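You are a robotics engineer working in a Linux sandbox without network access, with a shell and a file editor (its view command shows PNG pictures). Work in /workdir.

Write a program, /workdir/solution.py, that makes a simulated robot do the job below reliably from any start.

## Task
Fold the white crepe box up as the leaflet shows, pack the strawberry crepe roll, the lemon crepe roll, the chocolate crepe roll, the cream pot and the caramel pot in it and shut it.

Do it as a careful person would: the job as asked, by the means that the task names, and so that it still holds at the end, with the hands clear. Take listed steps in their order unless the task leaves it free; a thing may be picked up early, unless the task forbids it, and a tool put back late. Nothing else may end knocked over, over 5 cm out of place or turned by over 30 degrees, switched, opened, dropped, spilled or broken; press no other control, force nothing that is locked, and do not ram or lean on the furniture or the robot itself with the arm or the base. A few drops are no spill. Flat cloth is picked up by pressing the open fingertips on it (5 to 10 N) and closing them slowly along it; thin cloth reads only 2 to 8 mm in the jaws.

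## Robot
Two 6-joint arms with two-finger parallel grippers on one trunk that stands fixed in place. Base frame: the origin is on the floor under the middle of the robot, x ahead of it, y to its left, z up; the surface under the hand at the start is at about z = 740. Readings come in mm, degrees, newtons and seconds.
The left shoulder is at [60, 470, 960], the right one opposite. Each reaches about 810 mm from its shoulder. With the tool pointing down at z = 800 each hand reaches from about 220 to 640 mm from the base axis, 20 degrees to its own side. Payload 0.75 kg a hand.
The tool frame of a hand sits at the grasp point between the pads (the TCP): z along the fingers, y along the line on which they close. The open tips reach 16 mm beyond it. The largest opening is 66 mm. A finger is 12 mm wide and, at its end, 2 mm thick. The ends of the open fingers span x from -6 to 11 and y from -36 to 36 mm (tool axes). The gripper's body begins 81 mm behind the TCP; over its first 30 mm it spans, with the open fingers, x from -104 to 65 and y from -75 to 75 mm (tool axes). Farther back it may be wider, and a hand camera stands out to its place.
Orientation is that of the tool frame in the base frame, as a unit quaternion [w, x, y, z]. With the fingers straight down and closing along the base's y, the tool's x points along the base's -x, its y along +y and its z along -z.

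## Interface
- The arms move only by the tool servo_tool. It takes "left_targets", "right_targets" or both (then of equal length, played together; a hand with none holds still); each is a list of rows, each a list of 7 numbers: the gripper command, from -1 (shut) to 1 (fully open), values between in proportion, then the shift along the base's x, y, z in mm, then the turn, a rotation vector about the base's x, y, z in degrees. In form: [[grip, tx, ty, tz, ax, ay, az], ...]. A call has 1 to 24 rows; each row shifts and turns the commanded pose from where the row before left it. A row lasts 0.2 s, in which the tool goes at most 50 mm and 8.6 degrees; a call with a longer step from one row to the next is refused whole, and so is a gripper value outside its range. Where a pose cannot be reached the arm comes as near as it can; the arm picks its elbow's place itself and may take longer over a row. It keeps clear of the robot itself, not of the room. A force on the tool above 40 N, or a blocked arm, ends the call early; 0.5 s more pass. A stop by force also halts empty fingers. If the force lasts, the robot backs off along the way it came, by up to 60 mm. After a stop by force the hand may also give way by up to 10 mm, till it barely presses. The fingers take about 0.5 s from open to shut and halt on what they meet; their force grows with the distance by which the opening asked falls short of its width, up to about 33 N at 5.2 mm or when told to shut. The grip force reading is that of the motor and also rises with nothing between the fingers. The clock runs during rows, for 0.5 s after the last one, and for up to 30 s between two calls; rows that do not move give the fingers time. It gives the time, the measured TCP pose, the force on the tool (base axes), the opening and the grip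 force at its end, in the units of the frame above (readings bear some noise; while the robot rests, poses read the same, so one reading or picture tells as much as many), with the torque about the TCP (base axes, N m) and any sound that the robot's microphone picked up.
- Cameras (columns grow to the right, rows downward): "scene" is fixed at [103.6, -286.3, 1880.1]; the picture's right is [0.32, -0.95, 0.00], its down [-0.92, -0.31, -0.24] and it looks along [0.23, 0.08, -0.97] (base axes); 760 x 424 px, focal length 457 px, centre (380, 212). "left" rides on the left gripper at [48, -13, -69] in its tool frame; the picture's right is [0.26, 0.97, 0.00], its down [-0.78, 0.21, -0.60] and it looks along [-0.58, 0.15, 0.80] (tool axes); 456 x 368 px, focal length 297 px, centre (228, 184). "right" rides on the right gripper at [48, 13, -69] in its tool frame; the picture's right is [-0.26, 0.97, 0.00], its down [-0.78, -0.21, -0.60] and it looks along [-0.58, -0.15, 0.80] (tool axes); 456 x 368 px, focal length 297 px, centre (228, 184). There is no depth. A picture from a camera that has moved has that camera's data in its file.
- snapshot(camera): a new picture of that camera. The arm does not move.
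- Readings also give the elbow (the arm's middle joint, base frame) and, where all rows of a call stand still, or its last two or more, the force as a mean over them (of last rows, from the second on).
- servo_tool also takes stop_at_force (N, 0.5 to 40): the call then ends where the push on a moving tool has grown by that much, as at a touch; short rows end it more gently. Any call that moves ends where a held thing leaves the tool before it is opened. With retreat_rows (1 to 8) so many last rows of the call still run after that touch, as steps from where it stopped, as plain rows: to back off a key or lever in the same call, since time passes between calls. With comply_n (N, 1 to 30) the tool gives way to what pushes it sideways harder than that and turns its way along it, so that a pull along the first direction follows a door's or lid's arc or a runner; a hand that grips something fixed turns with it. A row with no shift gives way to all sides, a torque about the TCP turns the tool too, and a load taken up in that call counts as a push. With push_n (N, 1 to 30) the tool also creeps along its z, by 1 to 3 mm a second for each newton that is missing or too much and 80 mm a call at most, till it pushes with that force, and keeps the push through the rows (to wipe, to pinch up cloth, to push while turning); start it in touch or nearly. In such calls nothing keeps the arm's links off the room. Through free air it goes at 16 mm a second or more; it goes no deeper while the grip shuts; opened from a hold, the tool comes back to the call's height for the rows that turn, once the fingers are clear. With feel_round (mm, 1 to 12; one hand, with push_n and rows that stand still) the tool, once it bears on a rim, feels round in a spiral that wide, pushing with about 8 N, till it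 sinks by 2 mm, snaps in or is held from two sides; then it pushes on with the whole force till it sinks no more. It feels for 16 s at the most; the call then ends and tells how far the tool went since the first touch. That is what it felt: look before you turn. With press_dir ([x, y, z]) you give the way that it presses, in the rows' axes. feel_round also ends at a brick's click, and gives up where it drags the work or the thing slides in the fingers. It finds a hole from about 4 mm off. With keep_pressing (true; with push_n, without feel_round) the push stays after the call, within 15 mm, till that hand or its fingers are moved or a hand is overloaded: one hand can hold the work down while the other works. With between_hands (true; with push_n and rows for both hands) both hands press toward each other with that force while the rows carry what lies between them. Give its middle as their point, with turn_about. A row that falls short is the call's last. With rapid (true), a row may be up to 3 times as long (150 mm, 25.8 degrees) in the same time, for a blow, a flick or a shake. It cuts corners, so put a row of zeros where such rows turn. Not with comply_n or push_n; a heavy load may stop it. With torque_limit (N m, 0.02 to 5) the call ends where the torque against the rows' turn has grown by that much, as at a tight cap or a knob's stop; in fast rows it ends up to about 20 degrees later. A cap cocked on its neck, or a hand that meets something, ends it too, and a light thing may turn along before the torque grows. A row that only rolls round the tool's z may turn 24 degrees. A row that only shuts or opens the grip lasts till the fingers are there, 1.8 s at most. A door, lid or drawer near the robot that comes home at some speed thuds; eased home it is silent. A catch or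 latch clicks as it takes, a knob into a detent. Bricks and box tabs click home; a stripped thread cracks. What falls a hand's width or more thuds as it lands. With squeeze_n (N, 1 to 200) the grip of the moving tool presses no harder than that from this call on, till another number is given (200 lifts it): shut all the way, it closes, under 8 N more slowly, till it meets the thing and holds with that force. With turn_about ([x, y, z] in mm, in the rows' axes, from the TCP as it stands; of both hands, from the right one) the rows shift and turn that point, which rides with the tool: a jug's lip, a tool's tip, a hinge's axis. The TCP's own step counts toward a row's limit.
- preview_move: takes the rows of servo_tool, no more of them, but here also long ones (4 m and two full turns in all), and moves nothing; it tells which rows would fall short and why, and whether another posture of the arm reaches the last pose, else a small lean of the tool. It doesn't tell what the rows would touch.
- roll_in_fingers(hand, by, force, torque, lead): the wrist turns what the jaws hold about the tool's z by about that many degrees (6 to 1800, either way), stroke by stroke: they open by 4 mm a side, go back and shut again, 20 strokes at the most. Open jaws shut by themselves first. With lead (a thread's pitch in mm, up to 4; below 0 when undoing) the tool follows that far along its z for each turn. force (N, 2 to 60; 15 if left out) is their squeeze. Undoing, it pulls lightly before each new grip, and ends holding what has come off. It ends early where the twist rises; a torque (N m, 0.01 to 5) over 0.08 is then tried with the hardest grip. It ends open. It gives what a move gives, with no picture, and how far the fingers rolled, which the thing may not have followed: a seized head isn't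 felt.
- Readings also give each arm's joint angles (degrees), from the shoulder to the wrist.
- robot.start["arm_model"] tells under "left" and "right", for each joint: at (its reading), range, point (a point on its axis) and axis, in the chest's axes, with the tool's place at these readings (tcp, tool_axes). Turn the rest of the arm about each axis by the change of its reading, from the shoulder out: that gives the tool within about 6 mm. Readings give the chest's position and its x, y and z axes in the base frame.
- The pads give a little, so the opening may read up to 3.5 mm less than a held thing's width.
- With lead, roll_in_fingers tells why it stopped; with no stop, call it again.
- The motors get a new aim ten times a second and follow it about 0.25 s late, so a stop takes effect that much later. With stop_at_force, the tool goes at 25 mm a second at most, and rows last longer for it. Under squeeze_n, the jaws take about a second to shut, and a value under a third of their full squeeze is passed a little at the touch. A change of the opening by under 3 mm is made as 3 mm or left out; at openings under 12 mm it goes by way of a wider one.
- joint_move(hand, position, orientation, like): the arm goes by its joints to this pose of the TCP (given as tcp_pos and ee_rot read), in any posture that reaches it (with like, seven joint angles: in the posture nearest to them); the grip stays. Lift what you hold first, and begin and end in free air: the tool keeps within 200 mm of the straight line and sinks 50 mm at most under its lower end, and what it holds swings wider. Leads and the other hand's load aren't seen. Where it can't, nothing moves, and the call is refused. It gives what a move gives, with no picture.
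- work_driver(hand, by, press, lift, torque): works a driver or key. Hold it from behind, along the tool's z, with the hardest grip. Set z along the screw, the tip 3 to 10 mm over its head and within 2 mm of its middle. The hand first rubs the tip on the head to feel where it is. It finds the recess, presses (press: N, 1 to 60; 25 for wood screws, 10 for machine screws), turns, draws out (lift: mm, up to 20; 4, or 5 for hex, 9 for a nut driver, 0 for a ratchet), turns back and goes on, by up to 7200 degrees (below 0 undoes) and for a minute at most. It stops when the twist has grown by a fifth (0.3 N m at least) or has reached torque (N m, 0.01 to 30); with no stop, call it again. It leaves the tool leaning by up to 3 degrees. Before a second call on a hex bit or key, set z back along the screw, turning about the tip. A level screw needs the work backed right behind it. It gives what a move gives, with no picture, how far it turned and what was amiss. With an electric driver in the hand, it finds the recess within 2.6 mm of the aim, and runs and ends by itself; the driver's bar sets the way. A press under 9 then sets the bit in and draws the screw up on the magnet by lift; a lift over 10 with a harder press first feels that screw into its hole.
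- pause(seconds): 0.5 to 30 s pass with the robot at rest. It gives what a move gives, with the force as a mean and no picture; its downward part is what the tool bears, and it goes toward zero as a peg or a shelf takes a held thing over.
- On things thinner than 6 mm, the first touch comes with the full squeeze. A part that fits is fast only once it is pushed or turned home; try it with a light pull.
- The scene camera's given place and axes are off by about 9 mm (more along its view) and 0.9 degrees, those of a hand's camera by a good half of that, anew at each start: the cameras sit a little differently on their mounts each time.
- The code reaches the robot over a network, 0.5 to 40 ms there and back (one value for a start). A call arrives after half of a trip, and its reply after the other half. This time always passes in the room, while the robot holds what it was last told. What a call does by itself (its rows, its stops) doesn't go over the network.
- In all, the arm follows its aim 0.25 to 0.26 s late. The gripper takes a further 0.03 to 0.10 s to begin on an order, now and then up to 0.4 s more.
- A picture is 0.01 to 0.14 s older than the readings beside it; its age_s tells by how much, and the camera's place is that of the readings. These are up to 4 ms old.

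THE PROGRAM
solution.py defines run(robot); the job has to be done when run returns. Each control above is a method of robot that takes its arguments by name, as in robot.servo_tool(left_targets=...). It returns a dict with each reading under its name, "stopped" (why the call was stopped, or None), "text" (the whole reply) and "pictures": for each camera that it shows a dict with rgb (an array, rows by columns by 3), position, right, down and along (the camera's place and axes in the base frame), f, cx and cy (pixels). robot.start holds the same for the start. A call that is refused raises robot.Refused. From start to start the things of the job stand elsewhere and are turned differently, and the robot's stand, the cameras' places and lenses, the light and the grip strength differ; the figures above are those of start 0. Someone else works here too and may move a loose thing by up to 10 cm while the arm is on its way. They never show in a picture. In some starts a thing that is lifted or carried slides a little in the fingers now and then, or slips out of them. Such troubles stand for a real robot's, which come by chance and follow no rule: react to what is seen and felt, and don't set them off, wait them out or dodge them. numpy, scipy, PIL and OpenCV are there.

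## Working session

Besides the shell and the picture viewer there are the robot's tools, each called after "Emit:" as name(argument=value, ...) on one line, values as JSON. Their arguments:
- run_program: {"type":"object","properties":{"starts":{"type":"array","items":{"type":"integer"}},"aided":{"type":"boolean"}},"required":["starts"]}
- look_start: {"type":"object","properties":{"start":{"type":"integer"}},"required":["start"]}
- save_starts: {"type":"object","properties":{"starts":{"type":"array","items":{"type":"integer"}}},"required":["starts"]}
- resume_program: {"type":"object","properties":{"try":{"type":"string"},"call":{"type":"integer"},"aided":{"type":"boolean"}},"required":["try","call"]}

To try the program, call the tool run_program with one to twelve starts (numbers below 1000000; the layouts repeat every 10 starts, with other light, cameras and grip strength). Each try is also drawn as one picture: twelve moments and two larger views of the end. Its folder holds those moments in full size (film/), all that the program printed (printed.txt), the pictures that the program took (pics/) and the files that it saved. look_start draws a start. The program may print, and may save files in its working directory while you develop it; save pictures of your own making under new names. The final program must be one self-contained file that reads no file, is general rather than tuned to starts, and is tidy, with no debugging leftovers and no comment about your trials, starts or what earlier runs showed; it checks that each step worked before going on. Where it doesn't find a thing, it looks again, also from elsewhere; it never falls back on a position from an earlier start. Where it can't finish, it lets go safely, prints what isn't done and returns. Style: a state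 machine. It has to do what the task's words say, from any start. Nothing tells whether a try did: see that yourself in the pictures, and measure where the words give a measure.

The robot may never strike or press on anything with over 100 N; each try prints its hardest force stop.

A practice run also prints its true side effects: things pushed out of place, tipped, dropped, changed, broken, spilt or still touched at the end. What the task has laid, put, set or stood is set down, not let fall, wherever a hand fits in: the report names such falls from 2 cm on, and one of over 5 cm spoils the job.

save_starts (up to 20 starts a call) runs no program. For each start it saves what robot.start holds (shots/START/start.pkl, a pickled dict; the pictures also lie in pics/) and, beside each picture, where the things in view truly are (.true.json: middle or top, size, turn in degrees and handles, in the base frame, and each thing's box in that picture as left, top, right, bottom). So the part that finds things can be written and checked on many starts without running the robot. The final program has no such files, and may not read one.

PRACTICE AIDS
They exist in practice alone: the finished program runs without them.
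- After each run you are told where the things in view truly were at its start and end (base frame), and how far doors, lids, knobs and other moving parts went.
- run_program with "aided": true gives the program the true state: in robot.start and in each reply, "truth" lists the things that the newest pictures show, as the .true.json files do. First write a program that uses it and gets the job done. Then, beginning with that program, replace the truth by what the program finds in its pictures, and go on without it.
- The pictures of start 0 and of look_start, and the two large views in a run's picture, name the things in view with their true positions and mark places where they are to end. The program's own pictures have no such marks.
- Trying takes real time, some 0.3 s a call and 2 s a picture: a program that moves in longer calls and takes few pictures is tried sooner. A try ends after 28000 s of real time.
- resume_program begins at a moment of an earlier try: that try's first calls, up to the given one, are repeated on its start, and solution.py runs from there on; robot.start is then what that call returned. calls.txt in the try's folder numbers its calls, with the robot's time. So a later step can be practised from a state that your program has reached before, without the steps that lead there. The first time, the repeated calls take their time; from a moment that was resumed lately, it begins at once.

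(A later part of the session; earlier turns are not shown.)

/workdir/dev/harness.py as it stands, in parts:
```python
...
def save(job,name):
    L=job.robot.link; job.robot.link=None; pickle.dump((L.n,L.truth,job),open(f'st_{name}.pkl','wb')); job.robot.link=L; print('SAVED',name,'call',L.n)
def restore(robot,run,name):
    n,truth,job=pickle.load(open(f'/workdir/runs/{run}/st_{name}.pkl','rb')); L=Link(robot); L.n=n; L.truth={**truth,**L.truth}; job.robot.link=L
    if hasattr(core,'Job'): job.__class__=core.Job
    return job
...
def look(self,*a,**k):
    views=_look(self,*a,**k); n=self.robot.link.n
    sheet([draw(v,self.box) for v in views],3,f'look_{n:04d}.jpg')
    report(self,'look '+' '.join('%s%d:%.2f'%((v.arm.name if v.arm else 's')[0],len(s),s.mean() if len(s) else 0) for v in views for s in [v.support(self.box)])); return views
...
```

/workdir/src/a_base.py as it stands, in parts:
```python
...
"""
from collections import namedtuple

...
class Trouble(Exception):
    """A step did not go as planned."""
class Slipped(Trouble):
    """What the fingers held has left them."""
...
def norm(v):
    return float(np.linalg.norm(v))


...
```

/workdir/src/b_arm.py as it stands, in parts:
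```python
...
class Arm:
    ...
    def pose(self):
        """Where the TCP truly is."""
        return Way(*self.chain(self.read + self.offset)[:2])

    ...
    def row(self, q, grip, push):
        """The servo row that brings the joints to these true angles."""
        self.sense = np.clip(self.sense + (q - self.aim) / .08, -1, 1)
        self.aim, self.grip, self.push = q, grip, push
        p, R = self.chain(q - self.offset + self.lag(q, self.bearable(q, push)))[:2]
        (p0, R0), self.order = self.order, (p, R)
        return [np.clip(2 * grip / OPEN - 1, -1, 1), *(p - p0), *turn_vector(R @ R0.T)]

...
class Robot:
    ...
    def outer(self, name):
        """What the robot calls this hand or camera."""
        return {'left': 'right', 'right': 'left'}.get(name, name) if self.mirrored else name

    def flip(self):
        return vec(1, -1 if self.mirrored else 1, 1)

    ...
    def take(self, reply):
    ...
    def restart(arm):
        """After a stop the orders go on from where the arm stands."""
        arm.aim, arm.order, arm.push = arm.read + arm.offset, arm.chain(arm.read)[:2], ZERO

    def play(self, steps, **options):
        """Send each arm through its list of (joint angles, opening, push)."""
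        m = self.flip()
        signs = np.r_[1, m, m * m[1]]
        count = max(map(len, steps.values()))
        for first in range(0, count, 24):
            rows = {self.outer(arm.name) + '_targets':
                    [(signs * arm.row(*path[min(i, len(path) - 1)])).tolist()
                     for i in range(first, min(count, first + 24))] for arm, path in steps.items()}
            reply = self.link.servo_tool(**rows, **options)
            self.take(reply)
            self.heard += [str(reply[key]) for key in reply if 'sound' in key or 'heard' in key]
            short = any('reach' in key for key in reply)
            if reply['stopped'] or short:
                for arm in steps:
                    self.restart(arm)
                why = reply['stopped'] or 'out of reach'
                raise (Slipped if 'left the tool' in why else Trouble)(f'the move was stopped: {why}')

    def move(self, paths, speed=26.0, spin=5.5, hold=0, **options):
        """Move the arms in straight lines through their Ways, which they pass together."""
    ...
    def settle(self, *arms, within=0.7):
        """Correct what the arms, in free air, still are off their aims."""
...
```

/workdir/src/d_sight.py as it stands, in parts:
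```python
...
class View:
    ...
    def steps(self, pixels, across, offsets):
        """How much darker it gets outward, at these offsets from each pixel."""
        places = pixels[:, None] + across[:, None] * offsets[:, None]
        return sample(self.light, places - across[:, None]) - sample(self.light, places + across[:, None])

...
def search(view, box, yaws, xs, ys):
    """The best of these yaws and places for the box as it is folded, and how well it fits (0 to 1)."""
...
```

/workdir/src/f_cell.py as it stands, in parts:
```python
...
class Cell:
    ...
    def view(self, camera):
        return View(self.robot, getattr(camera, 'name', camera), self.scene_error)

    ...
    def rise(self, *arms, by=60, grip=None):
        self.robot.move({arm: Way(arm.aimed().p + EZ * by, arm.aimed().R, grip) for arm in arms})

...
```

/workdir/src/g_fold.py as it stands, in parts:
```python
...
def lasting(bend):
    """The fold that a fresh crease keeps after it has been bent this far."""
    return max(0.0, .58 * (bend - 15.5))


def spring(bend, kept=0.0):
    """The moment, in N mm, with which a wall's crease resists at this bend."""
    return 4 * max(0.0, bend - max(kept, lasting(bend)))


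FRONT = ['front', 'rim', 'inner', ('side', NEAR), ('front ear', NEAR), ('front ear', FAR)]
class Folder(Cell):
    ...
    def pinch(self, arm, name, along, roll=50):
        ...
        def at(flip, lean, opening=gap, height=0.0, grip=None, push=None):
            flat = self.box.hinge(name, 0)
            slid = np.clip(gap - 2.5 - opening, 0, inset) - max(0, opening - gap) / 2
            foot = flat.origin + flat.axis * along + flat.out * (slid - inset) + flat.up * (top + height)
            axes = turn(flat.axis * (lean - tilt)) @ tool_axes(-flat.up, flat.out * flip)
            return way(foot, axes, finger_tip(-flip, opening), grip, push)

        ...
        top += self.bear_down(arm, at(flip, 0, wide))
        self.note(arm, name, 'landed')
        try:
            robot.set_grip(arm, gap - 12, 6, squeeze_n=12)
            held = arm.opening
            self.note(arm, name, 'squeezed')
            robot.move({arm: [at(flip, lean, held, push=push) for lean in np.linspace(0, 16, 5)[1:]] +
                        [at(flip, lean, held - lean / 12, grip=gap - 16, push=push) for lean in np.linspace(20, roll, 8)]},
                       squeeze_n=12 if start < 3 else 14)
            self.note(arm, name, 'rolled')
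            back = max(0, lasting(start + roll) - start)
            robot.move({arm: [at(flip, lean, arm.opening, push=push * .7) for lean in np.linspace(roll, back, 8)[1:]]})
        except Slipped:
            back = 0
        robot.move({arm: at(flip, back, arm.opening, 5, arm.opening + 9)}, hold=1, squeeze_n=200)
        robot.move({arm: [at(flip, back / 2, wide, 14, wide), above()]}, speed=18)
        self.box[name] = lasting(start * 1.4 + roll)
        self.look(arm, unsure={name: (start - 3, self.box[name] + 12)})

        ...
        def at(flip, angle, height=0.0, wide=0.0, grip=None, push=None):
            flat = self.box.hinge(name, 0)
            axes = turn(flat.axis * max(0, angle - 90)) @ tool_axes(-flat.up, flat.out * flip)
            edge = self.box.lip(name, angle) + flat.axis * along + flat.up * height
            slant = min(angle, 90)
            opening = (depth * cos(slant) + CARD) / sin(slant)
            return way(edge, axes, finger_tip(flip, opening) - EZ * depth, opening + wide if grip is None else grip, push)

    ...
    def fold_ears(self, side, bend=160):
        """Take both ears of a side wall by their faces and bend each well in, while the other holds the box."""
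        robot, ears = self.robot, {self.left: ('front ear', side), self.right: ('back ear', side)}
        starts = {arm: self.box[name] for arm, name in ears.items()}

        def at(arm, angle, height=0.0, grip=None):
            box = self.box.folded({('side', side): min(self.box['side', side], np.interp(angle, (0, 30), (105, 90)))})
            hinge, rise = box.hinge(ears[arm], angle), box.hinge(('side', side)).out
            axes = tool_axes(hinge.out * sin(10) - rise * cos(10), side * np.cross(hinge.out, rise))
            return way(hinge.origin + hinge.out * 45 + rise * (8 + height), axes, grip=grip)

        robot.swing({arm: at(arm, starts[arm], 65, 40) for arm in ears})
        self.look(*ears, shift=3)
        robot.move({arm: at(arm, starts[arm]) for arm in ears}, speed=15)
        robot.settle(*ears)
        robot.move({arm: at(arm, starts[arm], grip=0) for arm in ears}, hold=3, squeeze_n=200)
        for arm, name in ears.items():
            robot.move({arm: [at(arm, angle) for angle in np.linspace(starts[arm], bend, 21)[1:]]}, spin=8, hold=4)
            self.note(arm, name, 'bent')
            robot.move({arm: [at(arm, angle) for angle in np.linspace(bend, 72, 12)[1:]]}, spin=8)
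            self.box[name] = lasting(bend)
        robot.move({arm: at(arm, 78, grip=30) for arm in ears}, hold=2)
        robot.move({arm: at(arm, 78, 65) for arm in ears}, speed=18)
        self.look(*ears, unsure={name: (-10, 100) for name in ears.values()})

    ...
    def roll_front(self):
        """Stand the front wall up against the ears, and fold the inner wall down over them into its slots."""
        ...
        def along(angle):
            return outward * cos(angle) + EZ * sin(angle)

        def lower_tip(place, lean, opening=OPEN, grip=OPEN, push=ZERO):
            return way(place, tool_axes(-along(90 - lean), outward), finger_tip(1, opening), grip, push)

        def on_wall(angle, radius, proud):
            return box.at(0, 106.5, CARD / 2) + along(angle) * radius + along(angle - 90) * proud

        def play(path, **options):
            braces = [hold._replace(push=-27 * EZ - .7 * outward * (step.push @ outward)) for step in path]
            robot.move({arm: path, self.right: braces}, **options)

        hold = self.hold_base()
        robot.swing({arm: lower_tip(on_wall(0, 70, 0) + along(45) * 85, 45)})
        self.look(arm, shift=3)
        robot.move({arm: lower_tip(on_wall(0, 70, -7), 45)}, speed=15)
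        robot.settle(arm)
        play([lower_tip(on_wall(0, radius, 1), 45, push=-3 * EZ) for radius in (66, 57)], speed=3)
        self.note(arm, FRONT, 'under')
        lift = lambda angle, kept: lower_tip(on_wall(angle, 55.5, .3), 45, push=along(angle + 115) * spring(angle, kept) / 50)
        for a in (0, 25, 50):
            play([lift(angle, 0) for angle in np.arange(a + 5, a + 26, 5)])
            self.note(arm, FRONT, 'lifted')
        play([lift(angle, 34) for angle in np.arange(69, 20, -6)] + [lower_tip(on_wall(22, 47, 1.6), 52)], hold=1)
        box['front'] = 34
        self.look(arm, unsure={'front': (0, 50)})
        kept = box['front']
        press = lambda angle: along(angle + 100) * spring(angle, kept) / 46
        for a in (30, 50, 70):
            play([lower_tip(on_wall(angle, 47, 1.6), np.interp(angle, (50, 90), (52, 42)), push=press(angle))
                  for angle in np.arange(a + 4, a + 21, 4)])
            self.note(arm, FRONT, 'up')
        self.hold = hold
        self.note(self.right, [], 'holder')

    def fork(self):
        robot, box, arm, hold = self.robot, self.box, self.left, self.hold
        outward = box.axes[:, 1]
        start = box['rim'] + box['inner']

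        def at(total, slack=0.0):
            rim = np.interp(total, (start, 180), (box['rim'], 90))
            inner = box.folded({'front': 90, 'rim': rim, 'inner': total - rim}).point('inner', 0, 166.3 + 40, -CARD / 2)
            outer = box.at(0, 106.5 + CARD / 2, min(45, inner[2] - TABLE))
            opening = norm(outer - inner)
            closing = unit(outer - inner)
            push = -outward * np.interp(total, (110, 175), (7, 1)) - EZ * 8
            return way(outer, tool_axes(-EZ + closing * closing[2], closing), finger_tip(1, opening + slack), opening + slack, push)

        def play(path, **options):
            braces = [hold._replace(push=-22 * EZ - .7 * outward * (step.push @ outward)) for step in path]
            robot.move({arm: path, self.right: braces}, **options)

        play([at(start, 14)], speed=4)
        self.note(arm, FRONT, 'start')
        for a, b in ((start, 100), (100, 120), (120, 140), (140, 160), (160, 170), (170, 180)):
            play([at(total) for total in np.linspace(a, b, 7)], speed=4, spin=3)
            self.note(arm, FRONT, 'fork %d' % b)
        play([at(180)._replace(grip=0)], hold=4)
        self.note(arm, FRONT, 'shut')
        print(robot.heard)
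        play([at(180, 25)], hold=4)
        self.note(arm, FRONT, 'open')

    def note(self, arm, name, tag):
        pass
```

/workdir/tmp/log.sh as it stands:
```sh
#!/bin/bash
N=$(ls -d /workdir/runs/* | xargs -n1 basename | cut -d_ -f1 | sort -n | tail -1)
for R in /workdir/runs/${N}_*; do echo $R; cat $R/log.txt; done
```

View /workdir/tmp/m1.png

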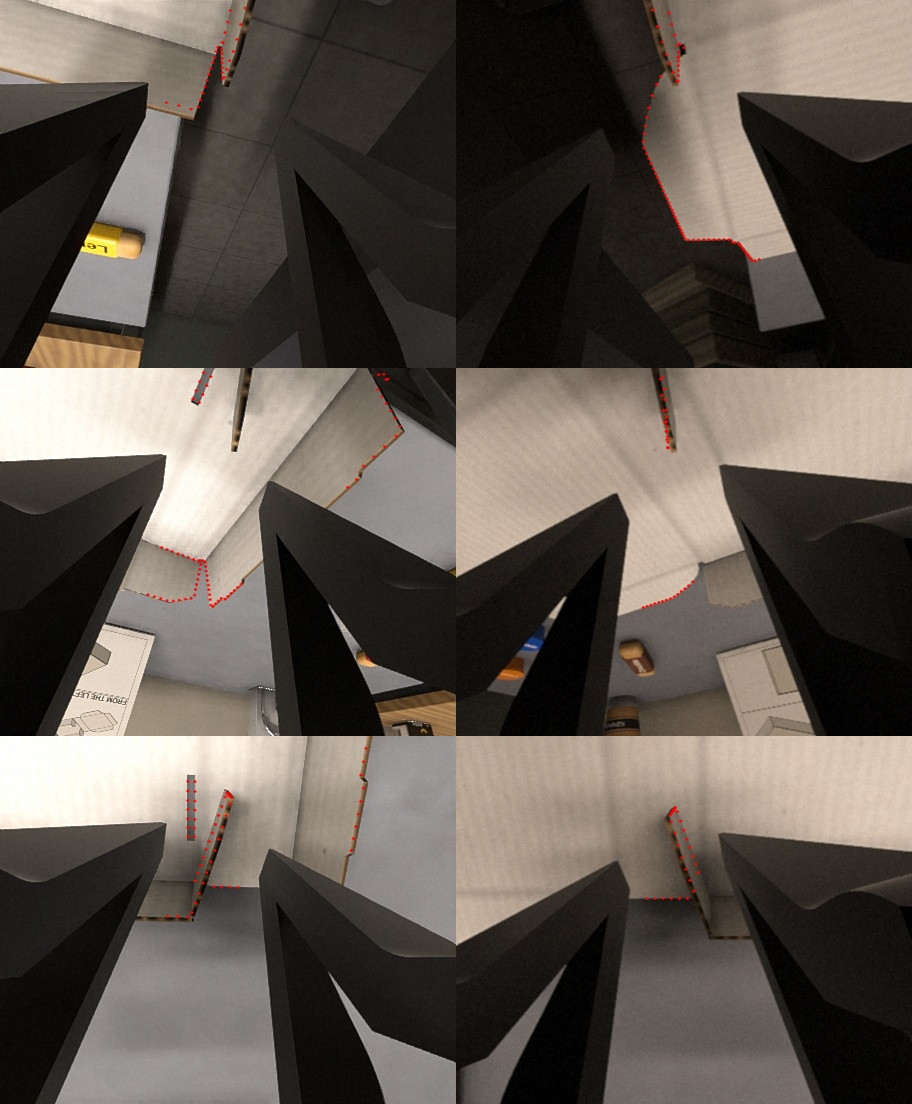

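```bash
cd /workdir; python3 - <<'E'
s=open('src/g_fold.py').read()
s=s.replace("hinge.out * sin(10) - rise * cos(10)","hinge.out * sin(15) - rise * cos(15)")
s=s.replace("np.linspace(bend, 72, 12)[1:]]}, spin=8)","np.linspace(bend, 86, 11)[1:]]}, spin=8)")
s=s.replace("at(arm, 78, grip=30)","at(arm, 86, grip=30)").replace("at(arm, 78, 65)","at(arm, 86, 65)")
s=s.replace("self.look(*ears, unsure={name: (-10, 100) for name in ears.values()})","self.look(*ears, unsure={name: (55, 100) for name in ears.values()})")
s=s.replace("return 4 * max(0.0, bend - max(kept, lasting(bend)))","return 6 * max(0.0, bend - max(kept, lasting(bend)))")
a=s.index("        for a in (0, 25, 50):"); b=s.index("        self.hold = hold")
s=s[:a]+'''        play([lift(angle, 0) for angle in np.arange(5, 76, 5)])
        self.note(arm, FRONT, 'lifted')
        play([lift(angle, 34) for angle in np.arange(69, 38, -6)] + [lower_tip(on_wall(30, 72, 6), 50)], speed=8)
        box['front'] = 34
        self.look(arm, unsure={'front': (0, 50)})
        kept = box['front']
        play([lower_tip(on_wall(kept, radius, 7), 52) for radius in (68, 43)], speed=8)
        robot.settle(arm)
        self.note(arm, FRONT, 'in')
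        press = lambda angle: along(angle + 95) * (spring(angle, kept) / 44 + np.interp(angle, (70, 90), (0, 3)))
        for a, b in ((kept, 50), (50, 70), (70, 90)):
            play([lower_tip(on_wall(angle, 43, 1.6), np.interp(angle, (50, 90), (52, 42)), push=press(angle))
                  for angle in np.linspace(a, b, 6)[1:]])
            self.note(arm, FRONT, 'up')
        box['front'] = 90
'''+s[b:]
s=s.replace("push = -outward * np.interp(total, (110, 175), (7, 1)) - EZ * 8","push = -outward * np.interp(total, (110, 175), (9, 2)) - EZ * np.interp(total, (start, 110), (1, 7))")
open('src/g_fold.py','w').write(s)
E
cat > solution.py <<'E'
import sys; sys.path.insert(0,'/workdir/dev')
from harness import *
@experiment
def run(robot):
    j=restore(robot,'060_start3','placed2'); r=j.robot; L,R=r.arms
    j.fold_ears(NEAR); j.fold_ears(FAR); save(j,'ears')
    j.roll_front(); save(j,'frontup'); j.view(L)
    j.fork(); save(j,'forked'); j.rise(L,by=70); j.box['rim']=j.box['inner']=90; j.look(L,'scene')
E
```

```text
(no output)
```

Emit:
resume_program(try="060_start3", call=194, aided=true)

```text
start 3: the program ran to its end; ended at 427 s after 27 calls; force stops 0; side effects: none; picture: runs/062_start3/film.png
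truly, at the start (base frame, mm): white crepe box middle [446.0, 94.0, 741.0], turned -174.0 degrees; strawberry crepe roll middle [510.0, 460.0, 750.0], turned 2.0 degrees; white crepe box inside top [446.0, 93.0, 743.0], turned -174.0 degrees; lemon crepe roll middle [376.0, 347.0, 750.0], turned 18.0 degrees; chocolate crepe roll middle [641.0, -338.0, 750.0], turned 161.0 degrees; cream pot middle [482.0, -394.0, 750.0], turned 10.0 degrees; caramel pot middle [545.0, -498.0, 750.0], turned -169.0 degrees; white crepe box right side middle [319.0, 81.0, 741.0], turned to 0.0 degrees (shut 90.0, open 0.0); white crepe box right back ear middle [332.0, -51.0, 741.0], turned to 0.0 degrees (shut 90.0, open 0.0); white crepe box right lid wing middle [356.0, -181.0, 741.0], turned to 0.0 degrees (shut 90.0, open 0.0); white crepe box right front ear middle [305.0, 213.0, 741.0], turned to -0.0 degrees (shut 90.0, open 0.0); white crepe box back wall middle [460.0, -38.0, 741.0], turned to -0.0 degrees (shut 90.0, open 0.0); white crepe box front wall middle [433.0, 227.0, 741.0], turned to -0.0 degrees (shut 90.0, open 0.0); white crepe box lid middle [473.0, -166.0, 741.0], turned to 0.0 degrees (shut 90.0, open 0.0); white crepe box wall top middle [430.0, 257.0, 741.0], turned to -0.0 degrees (shut 90.0, open 0.0); white crepe box inner wall middle [427.0, 286.0, 741.0], turned to 0.0 degrees (shut 90.0, open 0.0)
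truly, at the end (base frame, mm): white crepe box middle [387.0, 1.0, 742.0], turned -178.0 degrees; strawberry crepe roll middle [510.0, 460.0, 750.0], turned 2.0 degrees; white crepe box inside top [387.0, -1.0, 743.0], turned -178.0 degrees; lemon crepe roll middle [366.0, 381.0, 750.0], turned 0.0 degrees; chocolate crepe roll middle [641.0, -338.0, 750.0], turned 161.0 degrees; cream pot middle [504.0, -398.0, 750.0], turned 4.0 degrees; caramel pot middle [545.0, -498.0, 750.0], turned -169.0 degrees; white crepe box left back ear middle [467.0, -102.0, 771.0], turned to 84.1 degrees (shut 90.0, open 0.0); white crepe box left front ear middle [459.0, 111.0, 771.0], turned to 82.9 degrees (shut 90.0, open 0.0); white crepe box back wall middle [392.0, -132.0, 742.0], turned to -0.0 degrees (shut 90.0, open 0.0); white crepe box front wall middle [382.0, 134.0, 742.0], turned to 0.3 degrees (shut 90.0, open 0.0); white crepe box inner wall middle [381.0, 173.0, 768.0], turned to 73.7 degrees (shut 90.0, open 0.0); white crepe box wall top middle [381.0, 164.0, 742.0], turned to 2.5 degrees (shut 90.0, open 0.0); white crepe box left side middle [492.0, 5.0, 768.0], turned to 83.6 degrees (shut 90.0, open 0.0); white crepe box right back ear middle [316.0, -108.0, 771.0], turned to 84.1 degrees (shut 90.0, open 0.0); white crepe box right front ear middle [308.0, 105.0, 771.0], turned to 82.0 degrees (shut 90.0, open 0.0)
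truly, parts that move: white crepe box right side turns from 90 (shut) to 0 (open) degrees: 0 at the start, 0 to 83.4 on the way, 83.2 at the end; white crepe box right back ear turns from 90 (shut) to 0 (open) degrees: 0 at the start, -1 to 158.4 on the way, 84.1 at the end; white crepe box right lid wing turns from 90 (shut) to 0 (open) degrees: 0 at the start, 0 to 0.1 on the way, 0.1 at the end; white crepe box right front ear turns from 90 (shut) to 0 (open) degrees: -0 at the start, -1 to 154.1 on the way, 82 at the end; white crepe box back wall turns from 90 (shut) to 0 (open) degrees: -0 at the start, -0.4 to 1.1 on the way, -0 at the end; white crepe box front wall turns from 90 (shut) to 0 (open) degrees: -0 at the start, -0 to 0.4 on the way, 0.3 at the end; white crepe box lid turns from 90 (shut) to 0 (open) degrees: 0 at the start, -0.1 to 0.1 on the way, 0 at the end; white crepe box wall top turns from 90 (shut) to 0 (open) degrees: -0 at the start, -0 to 2.6 on the way, 2.5 at the end
ABORTED
```

```bash
cd /workdir; tmp/log.sh | grep -vE "squeezed" | cut -c1-220
```

```text
/workdir/runs/062_start3
[197 t377] look l30:0.79 r71:0.88 box [378.    5.9   0.5] [376.0, 9.0, 741.0] -180.0  rim=-0/3 inner=78/74 sN=84/83 sF=86/83
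[202] bent l at [295.9  71.  777.8] err [ 8.1  4.9 -0.1] F [ 3.6 -1.8 -4.3] ex [-6.   5.2  1.8] op 1.9 feN=154.1
[204] bent r at [294.9 -58.  779.4] err [ 6.2 -2.4  1.5] F [ 4.8  6.3 -1.5] ex [-0.2  3.3 -6.2] op 1.9 beN=158.4
[209 t400] look l85:0.68 r43:0.69 box [383.2   4.2   0.4] [381.0, 5.0, 741.0] -180.0  rim=-0/3 inner=75/74 sN=84/83 feN=81/82 beN=82/84 sF=85/83
[212 t405] look l68:0.70 r65:0.84 box [386.8   3.6   0.5] [381.0, 5.0, 741.0] -180.0  rim=-0/3 inner=76/74 sN=84/83 feN=81/82 beN=82/84 sF=85/83
[217] bent l at [473.7  64.  779.3] err [-1.9 -1.1  1.6] F [10.6 -7.5 -2.5] ex [ 19.1 -17.7 -16.4] op 1.9 feF=155.2
[219] bent r at [477.6 -52.6 780.1] err [1.  3.9 2.4] F [ 7.1  5.8 -1.3] ex [ 13.8  13.5 -25.2] op 1.9 beF=158.5
Traceback (most recent call last):
  File "/workdir/dev/harness.py", line 51, in run
    try: f(robot)
         ~^^^^^^^
  File "solution.py", line 6, in run
    j.fold_ears(NEAR); j.fold_ears(FAR); save(j,'ears')
                       ~~~~~~~~~~~^^^^^
  File "/workdir/src/g_fold.py", line 137, in fold_ears
    robot.move({arm: at(arm, 86, 65) for arm in ears}, speed=18)
    ~~~~~~~~~~^^^^^^^^^^^^^^^^^^^^^^^^^^^^^^^^^^^^^^^^^^^^^^^^^^
  File "/workdir/src/b_arm.py", line 219, in move
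    raise Trouble(f'the {self.outer(arm.name)} arm does not reach {b.p.round()}')
core.Trouble: the right arm does not reach [ 461. -102.  859.]
```

```bash
cd /workdir; python3 - <<'E'
s=open('src/g_fold.py').read()
s=s.replace("hinge.out * sin(15) - rise * cos(15)","hinge.out * sin(tilt) - rise * cos(tilt)")
s=s.replace("        starts = {arm: self.box[name] for arm, name in ears.items()}\n","        starts, tilt = {arm: self.box[name] for arm, name in ears.items()}, 15 if side == NEAR else 2\n")
open('src/g_fold.py','w').write(s)
E
```

```text
(no output)
```

Emit:
resume_program(try="060_start3", call=194, aided=true)

```text
start 3: the program ran to its end; ended at 382 s after 8 calls; force stops 0; side effects: takeaway right front ear is still touched; takeaway right back ear is still touched; picture: runs/063_start3/film.png
truly, at the start (base frame, mm): white crepe box middle [446.0, 94.0, 741.0], turned -174.0 degrees; strawberry crepe roll middle [510.0, 460.0, 750.0], turned 2.0 degrees; white crepe box inside top [446.0, 93.0, 743.0], turned -174.0 degrees; lemon crepe roll middle [376.0, 347.0, 750.0], turned 18.0 degrees; chocolate crepe roll middle [641.0, -338.0, 750.0], turned 161.0 degrees; cream pot middle [482.0, -394.0, 750.0], turned 10.0 degrees; caramel pot middle [545.0, -498.0, 750.0], turned -169.0 degrees; white crepe box right side middle [319.0, 81.0, 741.0], turned to 0.0 degrees (shut 90.0, open 0.0); white crepe box right back ear middle [332.0, -51.0, 741.0], turned to 0.0 degrees (shut 90.0, open 0.0); white crepe box right lid wing middle [356.0, -181.0, 741.0], turned to 0.0 degrees (shut 90.0, open 0.0); white crepe box right front ear middle [305.0, 213.0, 741.0], turned to -0.0 degrees (shut 90.0, open 0.0); white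 crepe box back wall middle [460.0, -38.0, 741.0], turned to -0.0 degrees (shut 90.0, open 0.0); white crepe box front wall middle [433.0, 227.0, 741.0], turned to -0.0 degrees (shut 90.0, open 0.0); white crepe box lid middle [473.0, -166.0, 741.0], turned to 0.0 degrees (shut 90.0, open 0.0); white crepe box wall top middle [430.0, 257.0, 741.0], turned to -0.0 degrees (shut 90.0, open 0.0); white crepe box inner wall middle [427.0, 286.0, 741.0], turned to 0.0 degrees (shut 90.0, open 0.0)
truly, at the end (base frame, mm): white crepe box middle [377.0, 8.0, 742.0], turned 180.0 degrees; strawberry crepe roll middle [510.0, 460.0, 750.0], turned 2.0 degrees; white crepe box inside top [377.0, 6.0, 743.0], turned 180.0 degrees; lemon crepe roll middle [366.0, 381.0, 750.0], turned 0.0 degrees; chocolate crepe roll middle [641.0, -338.0, 750.0], turned 161.0 degrees; cream pot middle [482.0, -394.0, 750.0], turned 10.0 degrees; caramel pot middle [545.0, -498.0, 750.0], turned -169.0 degrees; white crepe box right front ear middle [273.0, 141.0, 768.0], turned to -1.0 degrees (shut 90.0, open 0.0); white crepe box right back ear middle [273.0, -125.0, 768.0], turned to 0.3 degrees (shut 90.0, open 0.0); white crepe box inner wall middle [378.0, 180.0, 768.0], turned to 73.7 degrees (shut 90.0, open 0.0); white crepe box back wall middle [377.0, -126.0, 741.0], turned to 0.0 degrees (shut 90.0, open 0.0); white crepe box front wall middle [378.0, 141.0, 742.0], turned to 0.4 degrees (shut 90.0, open 0.0); white crepe box wall top middle [378.0, 171.0, 742.0], turned to 2.6 degrees (shut 90.0, open 0.0); white crepe box right lid wing middle [258.0, -257.0, 742.0], turned to 0.1 degrees (shut 90.0, open 0.0); white crepe box right side middle [273.0, 8.0, 768.0], turned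 to 83.9 degrees (shut 90.0, open 0.0); white crepe box lid middle [376.0, -254.0, 741.0], turned to -0.0 degrees (shut 90.0, open 0.0)
truly, parts that move: white crepe box right side turns from 90 (shut) to 0 (open) degrees: 0 at the start, 0 to 83.9 on the way, 83.9 at the end; white crepe box right back ear turns from 90 (shut) to 0 (open) degrees: 0 at the start, -1 to 0.3 on the way, 0.3 at the end; white crepe box right lid wing turns from 90 (shut) to 0 (open) degrees: 0 at the start, 0 to 0.1 on the way, 0.1 at the end; white crepe box right front ear turns from 90 (shut) to 0 (open) degrees: -0 at the start, -1 to -0 on the way, -1 at the end; white crepe box back wall turns from 90 (shut) to 0 (open) degrees: -0 at the start, -0 to 0.1 on the way, 0 at the end; white crepe box front wall turns from 90 (shut) to 0 (open) degrees: -0 at the start, -0 to 0.4 on the way, 0.4 at the end; white crepe box lid turns from 90 (shut) to 0 (open) degrees: 0 at the start, -0.1 to 0 on the way, -0 at the end; white crepe box wall top turns from 90 (shut) to 0 (open) degrees: -0 at the start, -0 to 2.6 on the way, 2.6 at the end
ABORTED
```

```bash
cd /workdir; tmp/log.sh | grep -vE "squeezed" | tail -n +7 | cut -c1-220
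```

```text
    self.play({arm: path + path[-1:] * hold for arm, path in steps.items()}, **options)
    ~~~~~~~~~^^^^^^^^^^^^^^^^^^^^^^^^^^^^^^^^^^^^^^^^^^^^^^^^^^^^^^^^^^^^^^^^^^^^^^^^^^
  File "/workdir/src/b_arm.py", line 192, in play
    reply = self.link.servo_tool(**rows, **options)
  File "/workdir/dev/harness.py", line 14, in g
    rep=f(**kw); s.n+=1; extra=s.note(rep)
           ~~~~~~~~~~~~^^
Refused: row 1 steps farther than a row can; nothing moved
```

```bash
cd /workdir; python3 - <<'E'
s=open('src/b_arm.py').read()
a=s.index("        count = max(map(len, steps.values()))\n        for first"); b=s.index("            self.take(reply)\n            self.heard")
s=s[:a]+'''        table = []
        for i in range(max(map(len, steps.values()))):
            rows = np.array([signs * arm.row(*path[min(i, len(path) - 1)]) for arm, path in steps.items()])
            parts = int(max(max(norm(row[1:4]) / 49, norm(row[4:]) / 8.5) for row in rows)) + 1
            rows[:, 1:] /= parts
            table += [rows] * parts
        for first in range(0, len(table), 24):
            chunk = np.array(table[first:first + 24])
            rows = {self.outer(arm.name) + '_targets': chunk[:, i].tolist() for i, arm in enumerate(steps)}
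            reply = self.link.servo_tool(**rows, **options)
'''+s[b:]
open('src/b_arm.py','w').write(s)
E
sed -n '/    def play/,/    def move/p' src/b_arm.py; cat solution.py
```

```text
    def play(self, steps, **options):
        """Send each arm through its list of (joint angles, opening, push)."""
        m = self.flip()
        signs = np.r_[1, m, m * m[1]]
        table = []
        for i in range(max(map(len, steps.values()))):
            rows = np.array([signs * arm.row(*path[min(i, len(path) - 1)]) for arm, path in steps.items()])
            parts = int(max(max(norm(row[1:4]) / 49, norm(row[4:]) / 8.5) for row in rows)) + 1
            rows[:, 1:] /= parts
            table += [rows] * parts
        for first in range(0, len(table), 24):
            chunk = np.array(table[first:first + 24])
            rows = {self.outer(arm.name) + '_targets': chunk[:, i].tolist() for i, arm in enumerate(steps)}
            reply = self.link.servo_tool(**rows, **options)
            self.take(reply)
            self.heard += [str(reply[key]) for key in reply if 'sound' in key or 'heard' in key]
            short = any('reach' in key for key in reply)
            if reply['stopped'] or short:
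                for arm in steps:
                    self.restart(arm)
                why = reply['stopped'] or 'out of reach'
                raise (Slipped if 'left the tool' in why else Trouble)(f'the move was stopped: {why}')

    def move(self, paths, speed=26.0, spin=5.5, hold=0, **options):
import sys; sys.path.insert(0,'/workdir/dev')
from harness import *
@experiment
def run(robot):
    j=restore(robot,'060_start3','placed2'); r=j.robot; L,R=r.arms
    j.fold_ears(NEAR); j.fold_ears(FAR); save(j,'ears')
    j.roll_front(); save(j,'frontup'); j.view(L)
    j.fork(); save(j,'forked'); j.rise(L,by=70); j.box['rim']=j.box['inner']=90; j.look(L,'scene')
```

Emit:
resume_program(try="060_start3", call=194, aided=true)

```text
start 3: the program ran to its end; ended at 474 s after 60 calls; force stops 0; side effects: takeaway is still touched; takeaway front is still touched; takeaway inner is still touched; picture: runs/064_start3/film.png
truly, at the start (base frame, mm): white crepe box middle [446.0, 94.0, 741.0], turned -174.0 degrees; strawberry crepe roll middle [510.0, 460.0, 750.0], turned 2.0 degrees; white crepe box inside top [446.0, 93.0, 743.0], turned -174.0 degrees; lemon crepe roll middle [376.0, 347.0, 750.0], turned 18.0 degrees; chocolate crepe roll middle [641.0, -338.0, 750.0], turned 161.0 degrees; cream pot middle [482.0, -394.0, 750.0], turned 10.0 degrees; caramel pot middle [545.0, -498.0, 750.0], turned -169.0 degrees; white crepe box right side middle [319.0, 81.0, 741.0], turned to 0.0 degrees (shut 90.0, open 0.0); white crepe box right back ear middle [332.0, -51.0, 741.0], turned to 0.0 degrees (shut 90.0, open 0.0); white crepe box right lid wing middle [356.0, -181.0, 741.0], turned to 0.0 degrees (shut 90.0, open 0.0);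 white crepe box right front ear middle [305.0, 213.0, 741.0], turned to -0.0 degrees (shut 90.0, open 0.0); white crepe box back wall middle [460.0, -38.0, 741.0], turned to -0.0 degrees (shut 90.0, open 0.0); white crepe box front wall middle [433.0, 227.0, 741.0], turned to -0.0 degrees (shut 90.0, open 0.0); white crepe box lid middle [473.0, -166.0, 741.0], turned to 0.0 degrees (shut 90.0, open 0.0); white crepe box wall top middle [430.0, 257.0, 741.0], turned to -0.0 degrees (shut 90.0, open 0.0); white crepe box inner wall middle [427.0, 286.0, 741.0], turned to 0.0 degrees (shut 90.0, open 0.0)
truly, at the end (base frame, mm): white crepe box middle [387.0, 5.0, 741.0], turned 179.0 degrees; strawberry crepe roll middle [510.0, 460.0, 750.0], turned 2.0 degrees; white crepe box inside top [387.0, 3.0, 743.0], turned 179.0 degrees; lemon crepe roll middle [366.0, 381.0, 750.0], turned 0.0 degrees; chocolate crepe roll middle [641.0, -338.0, 750.0], turned 161.0 degrees; cream pot middle [488.0, -395.0, 750.0], turned 8.0 degrees; caramel pot middle [545.0, -498.0, 750.0], turned -169.0 degrees; white crepe box inner wall middle [388.0, 98.0, 775.0], turned to 123.9 degrees (shut 90.0, open 0.0); white crepe box front wall middle [388.0, 111.0, 768.0], turned to 90.4 degrees (shut 90.0, open 0.0); white crepe box wall top middle [388.0, 109.0, 797.0], turned to 36.2 degrees (shut 90.0, open 0.0); white crepe box back wall middle [385.0, -129.0, 742.0], turned to 0.0 degrees (shut 90.0, open 0.0); white crepe box left side middle [490.0, 3.0, 768.0], turned to 86.9 degrees (shut 90.0, open 0.0); white crepe box left back ear middle [459.0, -103.0, 770.0], turned to 83.1 degrees (shut 90.0, open 0.0); white crepe box right back ear middle [311.0, -99.0, 770.0],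 turned to 85.8 degrees (shut 90.0, open 0.0); white crepe box right side middle [284.0, 6.0, 768.0], turned to 86.9 degrees (shut 90.0, open 0.0); white crepe box lid middle [383.0, -257.0, 742.0], turned to -0.1 degrees (shut 90.0, open 0.0)
truly, parts that move: white crepe box right side turns from 90 (shut) to 0 (open) degrees: 0 at the start, 0 to 86.9 on the way, 86.9 at the end; white crepe box right back ear turns from 90 (shut) to 0 (open) degrees: 0 at the start, -1 to 157.3 on the way, 85.8 at the end; white crepe box right lid wing turns from 90 (shut) to 0 (open) degrees: 0 at the start, 0 to 0.1 on the way, 0.1 at the end; white crepe box right front ear turns from 90 (shut) to 0 (open) degrees: -0 at the start, -1.4 to 154.6 on the way, 89.9 at the end; white crepe box back wall turns from 90 (shut) to 0 (open) degrees: -0 at the start, -0.4 to 0.3 on the way, 0 at the end; white crepe box front wall turns from 90 (shut) to 0 (open) degrees: -0 at the start, -0 to 92 on the way, 90.4 at the end; white crepe box lid turns from 90 (shut) to 0 (open) degrees: 0 at the start, -0.1 to 0.1 on the way, -0.1 at the end; white crepe box wall top turns from 90 (shut) to 0 (open) degrees: -0 at the start, -0 to 36.2 on the way, 36.2 at the end
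ABORTED
```

```bash
cd /workdir; tmp/log.sh | grep -vE "squeezed" | tail -n +7 | cut -c1-220
```

```text
[219] bent l at [474.1  62.5 780.8] err [ 0.2 -0.2  3.4] F [-1.2  1.6  1.1] ex [ 32.5 -31.8 -42.2] op 1.9 feF=160.3
[221] bent r at [467.2 -55.8 778.6] err [-6.5  3.2  1.3] F [-12.8  -9.6   1.5] ex [-5.9 -7.3  8.3] op 1.9 beF=157.4
[226 t430] look l62:0.92 r29:0.93 box [388.1   5.2  -0.2] [386.0, 7.0, 742.0] 180.0  rim=-0/2 inner=75/74 sN=83/84 feN=83/84 beN=84/86 sF=84/84 feF=86/86 beF=84/83
SAVED ears call 226
[234 t441] look l88:0.54 box [389.    6.6  -0.3] [386.0, 8.0, 741.0] 180.0  rim=-0/2 inner=76/74 sN=83/84 feN=83/84 beN=84/86 sF=84/84 feF=87/86 beF=84/83
[238] under l at [394.4 155.  765. ] err [4.7 8.2 1.1] F [-10.   13.2  17.6] ex [  5.8 -10.6 -14.9] op 65.3 front=0.3 rim=2.5 inner=73.7 sN=84.0 feN=83.8 feF=85.5
[239] lifted l at [391.6 100.3 824.3] err [ 2.  -4.1  5.8] F [-5.6  7.1  5.9] ex [  6.3 -11.   -8.8] op 65.6 front=78.9 rim=2.5 inner=73.7 sN=83.0 feN=87.6 feF=87.6
[241 t453] look l29:0.33 box [392.    6.5  -0.4] [386.0, 7.0, 741.0] 180.0  front=43/36 rim=-0/2 inner=72/74 sN=83/83 feN=83/84 beN=84/86 sF=84/83 feF=87/86 beF=84/83
[244] in l at [392.4 128.7 791.5] err [-0.5 -0.3 -0.3] F [ 4.3 -1.7 -6.7] ex [ 1.  -0.6  1.7] op 65.9 front=35.9 rim=2.1 inner=73.7 sN=83.0 feN=83.9 feF=85.5
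[245] up l at [393.6 121.9 798.6] err [ 0.8  0.4 -0.9] F [ 0.4  0.3 -8.7] ex [ 0.4 -1.2  5.4] op 65.9 front=47.5 rim=2.1 inner=73.7 sN=83.0 feN=83.9 feF=85.5
[246] up l at [393.  104.4 806. ] err [ 0.2 -2.4  0.4] F [ 0.2  3.  -6.4] ex [ 4.  -7.2 -0.8] op 65.9 front=71.1 rim=2.1 inner=73.7 sN=82.4 feN=86.0 feF=86.2
[247] up l at [389.9  86.6 807.7] err [-2.8 -3.5  1. ] F [-7.1 13.7  4.7] ex [ 14.1 -23.4  -5.2] op 65.9 front=92.0 rim=2.1 inner=73.6 sN=82.1 feN=103.8 feF=104.8
[247] holder r at [387.9 -17.1 742.6] err [ 0.1 -1.2  0.1] F [ 3.8 -0.3 18.2] ex [ -5.6  -1.2 -18.3] op 0.0
SAVED frontup call 247
[249] start l at [389.5  85.1 805.8] err [-3.1 -4.5  1.4] F [-3.6  9.   0.4] ex [ 16.9 -26.3 -13.5] op 65.9 front=92.0 rim=2.1 inner=73.6 sN=82.1 feN=104.2 feF=105.2
[250] fork 100 l at [384.7  88.2 788.4] err [-8.  -4.5 -1.9] F [-4.5 10.6  3.4] ex [ 21.6 -30.1 -31.2] op 44.5 front=91.6 rim=5.1 inner=96.1 sN=81.7 feN=100.2 feF=100.8
[251] fork 120 l at [385.1  87.9 789.9] err [-7.6 -6.1  8.6] F [-0.9  4.9 20.7] ex [ 26.  -33.8 -46.7] op 43.5 front=91.4 rim=6.8 inner=98.6 sN=82.7 feN=99.2 feF=99.8
[252] fork 140 l at [385.4  93.4 768.7] err [-7.3 -4.2 -0.1] F [ 1.4 -1.3  8.6] ex [ 22.5 -27.8 -38.7] op 35.5 front=90.5 rim=12.4 inner=124.3 sN=85.1 feN=90.3 feF=90.3
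[253] fork 160 l at [384.6  99.3 759.8] err [-8.2 -3.8  0.1] F [ 2.7 -1.8 10. ] ex [ 22.7 -25.5 -38.8] op 23.7 front=90.4 rim=32.2 inner=124.7 sN=86.6 feN=89.9 feF=89.9
!! 254 ['stopped in row 2 (left hand): the held thing left the tool; the commanded pose is now the measured one']
ook(L,'scene')
    ~~~~~~^^
  File "/workdir/src/g_fold.py", line 225, in fork
    play([at(total) for total in np.linspace(a, b, 7)], speed=4, spin=3)
    ~~~~^^^^^^^^^^^^^^^^^^^^^^^^^^^^^^^^^^^^^^^^^^^^^^^^^^^^^^^^^^^^^^^^
  File "/workdir/src/g_fold.py", line 220, in play
    robot.move({arm: path, self.right: braces}, **options)
    ~~~~~~~~~~^^^^^^^^^^^^^^^^^^^^^^^^^^^^^^^^^^^^^^^^^^^^
  File "/workdir/src/b_arm.py", line 225, in move
    self.play({arm: path + path[-1:] * hold for arm, path in steps.items()}, **options)
    ~~~~~~~~~^^^^^^^^^^^^^^^^^^^^^^^^^^^^^^^^^^^^^^^^^^^^^^^^^^^^^^^^^^^^^^^^^^^^^^^^^^
  File "/workdir/src/b_arm.py", line 204, in play
    raise (Slipped if 'left the tool' in why else Trouble)(f'the move was stopped: {why}')
core.Slipped: the move was stopped: stopped in row 2 (left hand): the held thing left the tool; the commanded pose is now the measured one
```

```bash
cd /workdir; python3 - <<'E'
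s=open('src/b_arm.py').read()
a=s.index("    def play(self"); b=s.index("    def move(self")
s=s[:a]+'''    def play(self, steps, holding=False, **options):
        """Send each arm through its list of (joint angles, opening, push)."""
        m = self.flip()
        signs = np.r_[1, m, m * m[1]]
        table, owners = [], []
        for i in range(max(map(len, steps.values()))):
            rows = np.array([signs * arm.row(*path[min(i, len(path) - 1)]) for arm, path in steps.items()])
            parts = int(max(max(norm(row[1:4]) / 49, norm(row[4:]) / 8.5) for row in rows)) + 1
            rows[:, 1:] /= parts
            table, owners = table + [rows] * parts, owners + [i] * parts
        for first in range(0, len(table), 24):
            chunk = np.array(table[first:first + 24])
            rows = {self.outer(arm.name) + '_targets': chunk[:, i].tolist() for i, arm in enumerate(steps)}
            reply = self.link.servo_tool(**rows, **options)
            self.take(reply)
            self.heard += [str(reply[key]) for key in reply if 'sound' in key or 'heard' in key]
            why = reply['stopped'] or ('out of reach' if any('reach' in key for key in reply) else '')
            if not why:
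                continue
            for arm in steps:
                self.restart(arm)
            if 'left the tool' not in why:
                raise Trouble(f'the move was stopped: {why}')
            if holding:
                raise Slipped('what the fingers held has left them')
            row = re.search(r'row (\\d+)', why)
            done = owners[first + min(int(row[1]) if row else 24, len(chunk)) - 1]
            return self.play({arm: path[min(done, len(path) - 1):] for arm, path in steps.items()}, **options)

'''+s[b:]
open('src/b_arm.py','w').write(s)
s=open('src/a_base.py').read()
s=s.replace("from collections import","import re\nfrom collections import")
open('src/a_base.py','w').write(s)
s=open('src/g_fold.py').read()
s=s.replace("squeeze_n=12 if start < 3 else 14)","squeeze_n=12 if start < 3 else 14, holding=True)")
s=s.replace("for lean in np.linspace(roll, back, 8)[1:]]})","for lean in np.linspace(roll, back, 8)[1:]]}, holding=True)")
s=s.replace("rim = np.interp(total, (start, 180), (box['rim'], 90))","rim = np.interp(total, (start, 135, 180), (box['rim'], 12, 90))")
s=s.replace("((start, 100), (100, 120), (120, 140), (140, 160), (160, 170), (170, 180))","((start, 100), (100, 120), (120, 140), (140, 160), (160, 170), (170, 175), (175, 180))")
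open('src/g_fold.py','w').write(s)
E
cat > solution.py <<'E'
import sys; sys.path.insert(0,'/workdir/dev')
from harness import *
@experiment
def run(robot):
    j=restore(robot,'064_start3','frontup'); r=j.robot; L,R=r.arms
    j.box.pose[0]=388
    j.fork(); save(j,'forked'); j.rise(L,by=70); j.box['rim']=j.box['inner']=90; j.look(L,'scene')
E
```

```text
(no output)
```

Emit:
resume_program(try="064_start3", call=247, aided=true)

```text
start 3: the program ran to its end; ended at 471 s after 5 calls; force stops 1, the hardest at 46 N; side effects: takeaway is still touched; takeaway front is still touched; takeaway roll is still touched; takeaway inner is still touched; picture: runs/065_start3/film.png
truly, at the start (base frame, mm): white crepe box middle [446.0, 94.0, 741.0], turned -174.0 degrees; strawberry crepe roll middle [510.0, 460.0, 750.0], turned 2.0 degrees; white crepe box inside top [446.0, 93.0, 743.0], turned -174.0 degrees; lemon crepe roll middle [376.0, 347.0, 750.0], turned 18.0 degrees; chocolate crepe roll middle [641.0, -338.0, 750.0], turned 161.0 degrees; cream pot middle [482.0, -394.0, 750.0], turned 10.0 degrees; caramel pot middle [545.0, -498.0, 750.0], turned -169.0 degrees; white crepe box right side middle [319.0, 81.0, 741.0], turned to 0.0 degrees (shut 90.0, open 0.0); white crepe box right back ear middle [332.0, -51.0, 741.0], turned to 0.0 degrees (shut 90.0, open 0.0); white crepe box right lid wing middle [356.0, -181.0, 741.0], turned to 0.0 degrees (shut 90.0, open 0.0); white crepe box right front ear middle [305.0, 213.0, 741.0], turned to -0.0 degrees (shut 90.0, open 0.0); white crepe box back wall middle [460.0, -38.0, 741.0], turned to -0.0 degrees (shut 90.0, open 0.0); white crepe box front wall middle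 [433.0, 227.0, 741.0], turned to -0.0 degrees (shut 90.0, open 0.0); white crepe box lid middle [473.0, -166.0, 741.0], turned to 0.0 degrees (shut 90.0, open 0.0); white crepe box wall top middle [430.0, 257.0, 741.0], turned to -0.0 degrees (shut 90.0, open 0.0); white crepe box inner wall middle [427.0, 286.0, 741.0], turned to 0.0 degrees (shut 90.0, open 0.0)
truly, at the end (base frame, mm): white crepe box middle [387.0, 6.0, 741.0], turned 179.0 degrees; strawberry crepe roll middle [510.0, 460.0, 750.0], turned 2.0 degrees; white crepe box inside top [387.0, 4.0, 743.0], turned 179.0 degrees; lemon crepe roll middle [366.0, 381.0, 750.0], turned 0.0 degrees; chocolate crepe roll middle [641.0, -338.0, 750.0], turned 161.0 degrees; cream pot middle [488.0, -395.0, 750.0], turned 8.0 degrees; caramel pot middle [545.0, -498.0, 750.0], turned -169.0 degrees; white crepe box inner wall middle [388.0, 91.0, 794.0], turned to 104.9 degrees (shut 90.0, open 0.0); white crepe box front wall middle [388.0, 114.0, 768.0], turned to 85.6 degrees (shut 90.0, open 0.0); white crepe box left front ear middle [463.0, 109.0, 771.0], turned to 88.9 degrees (shut 90.0, open 0.0); white crepe box back wall middle [385.0, -127.0, 741.0], turned to 0.0 degrees (shut 90.0, open 0.0); white crepe box left back ear middle [461.0, -102.0, 771.0], turned to 83.1 degrees (shut 90.0, open 0.0); white crepe box left side middle [491.0, 5.0, 768.0], turned to 83.7 degrees (shut 90.0, open 0.0); white crepe box right back ear middle [310.0, -99.0, 771.0], turned to 85.8 degrees (shut 90.0, open 0.0); white crepe box right side middle [282.0, 7.0, 768.0], turned to 84.0 degrees (shut 90.0, open 0.0); white crepe box lid middle [383.0, -255.0, 741.0], turned to -0.0 degrees (shut 90.0, open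 0.0)
truly, parts that move: white crepe box right side turns from 90 (shut) to 0 (open) degrees: 0 at the start, 0 to 84.3 on the way, 84 at the end; white crepe box right back ear turns from 90 (shut) to 0 (open) degrees: 0 at the start, 0 to 85.8 on the way, 85.8 at the end; white crepe box right lid wing turns from 90 (shut) to 0 (open) degrees: 0 at the start, 0 to 0.1 on the way, 0.1 at the end; white crepe box right front ear turns from 90 (shut) to 0 (open) degrees: -0 at the start, -1.4 to 154.6 on the way, 88.9 at the end; white crepe box back wall turns from 90 (shut) to 0 (open) degrees: -0 at the start, -0.4 to 0.3 on the way, 0 at the end; white crepe box front wall turns from 90 (shut) to 0 (open) degrees: -0 at the start, -0 to 92 on the way, 85.6 at the end; white crepe box lid turns from 90 (shut) to 0 (open) degrees: 0 at the start, -0.1 to 0.1 on the way, -0 at the end; white crepe box wall top turns from 90 (shut) to 0 (open) degrees: -0 at the start, -0 to 5.9 on the way, 5.9 at the end
ABORTED
```

```bash
cd /workdir; tmp/log.sh | cut -c1-220
```

```text
/workdir/runs/065_start3
[248] start l at [388.4  85.8 805.4] err [-0.3 -3.8  1. ] F [ 2.1  4.5 -4.3] ex [ 12.7 -22.4  -5.9] op 65.9 front=91.6 rim=2.1 inner=73.6 sN=82.1 feN=100.6 feF=101.3
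[249] fork 100 l at [380.3  89.2 788.9] err [-8.3 -4.5 -1.6] F [-3.8  9.5  3.6] ex [ 17.7 -25.6 -25.4] op 44.8 front=91.9 rim=4.7 inner=94.8 sN=81.7 feN=102.7 feF=103.2
[250] fork 120 l at [380.4  89.4 791.7] err [-8.3 -6.2  9. ] F [-6.6 14.1 21.6] ex [ 26.9 -34.8 -48.1] op 41.9 front=91.7 rim=5.6 inner=97.4 sN=82.6 feN=101.8 feF=102.4
[251] fork 140 l at [381.2  91.2 789.9] err [-7.5 -8.  18.6] F [-4.7  5.3 37.5] ex [ 36.4 -42.6 -68.5] op 38.7 front=91.3 rim=2.1 inner=104.5 sN=83.4 feN=99.7 feF=100.3
!! 252 ['stops so far: 1, the hardest at 46 N', 'stopped in row 4 (left hand): the force on the tool passed its limit at 46 N (the readings are from after the stop); the commanded pose is now the measured one']
   ~~~~~~^^
  File "/workdir/src/g_fold.py", line 225, in fork
    play([at(total) for total in np.linspace(a, b, 7)], speed=4, spin=3)
    ~~~~^^^^^^^^^^^^^^^^^^^^^^^^^^^^^^^^^^^^^^^^^^^^^^^^^^^^^^^^^^^^^^^^
  File "/workdir/src/g_fold.py", line 220, in play
    robot.move({arm: path, self.right: braces}, **options)
    ~~~~~~~~~~^^^^^^^^^^^^^^^^^^^^^^^^^^^^^^^^^^^^^^^^^^^^
  File "/workdir/src/b_arm.py", line 231, in move
    self.play({arm: path + path[-1:] * hold for arm, path in steps.items()}, **options)
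    ~~~~~~~~~^^^^^^^^^^^^^^^^^^^^^^^^^^^^^^^^^^^^^^^^^^^^^^^^^^^^^^^^^^^^^^^^^^^^^^^^^^
  File "/workdir/src/b_arm.py", line 205, in play
    raise Trouble(f'the move was stopped: {why}')
core.Trouble: the move was stopped: stopped in row 4 (left hand): the force on the tool passed its limit at 46 N (the readings are from after the stop); the commanded pose is now the measured one
```

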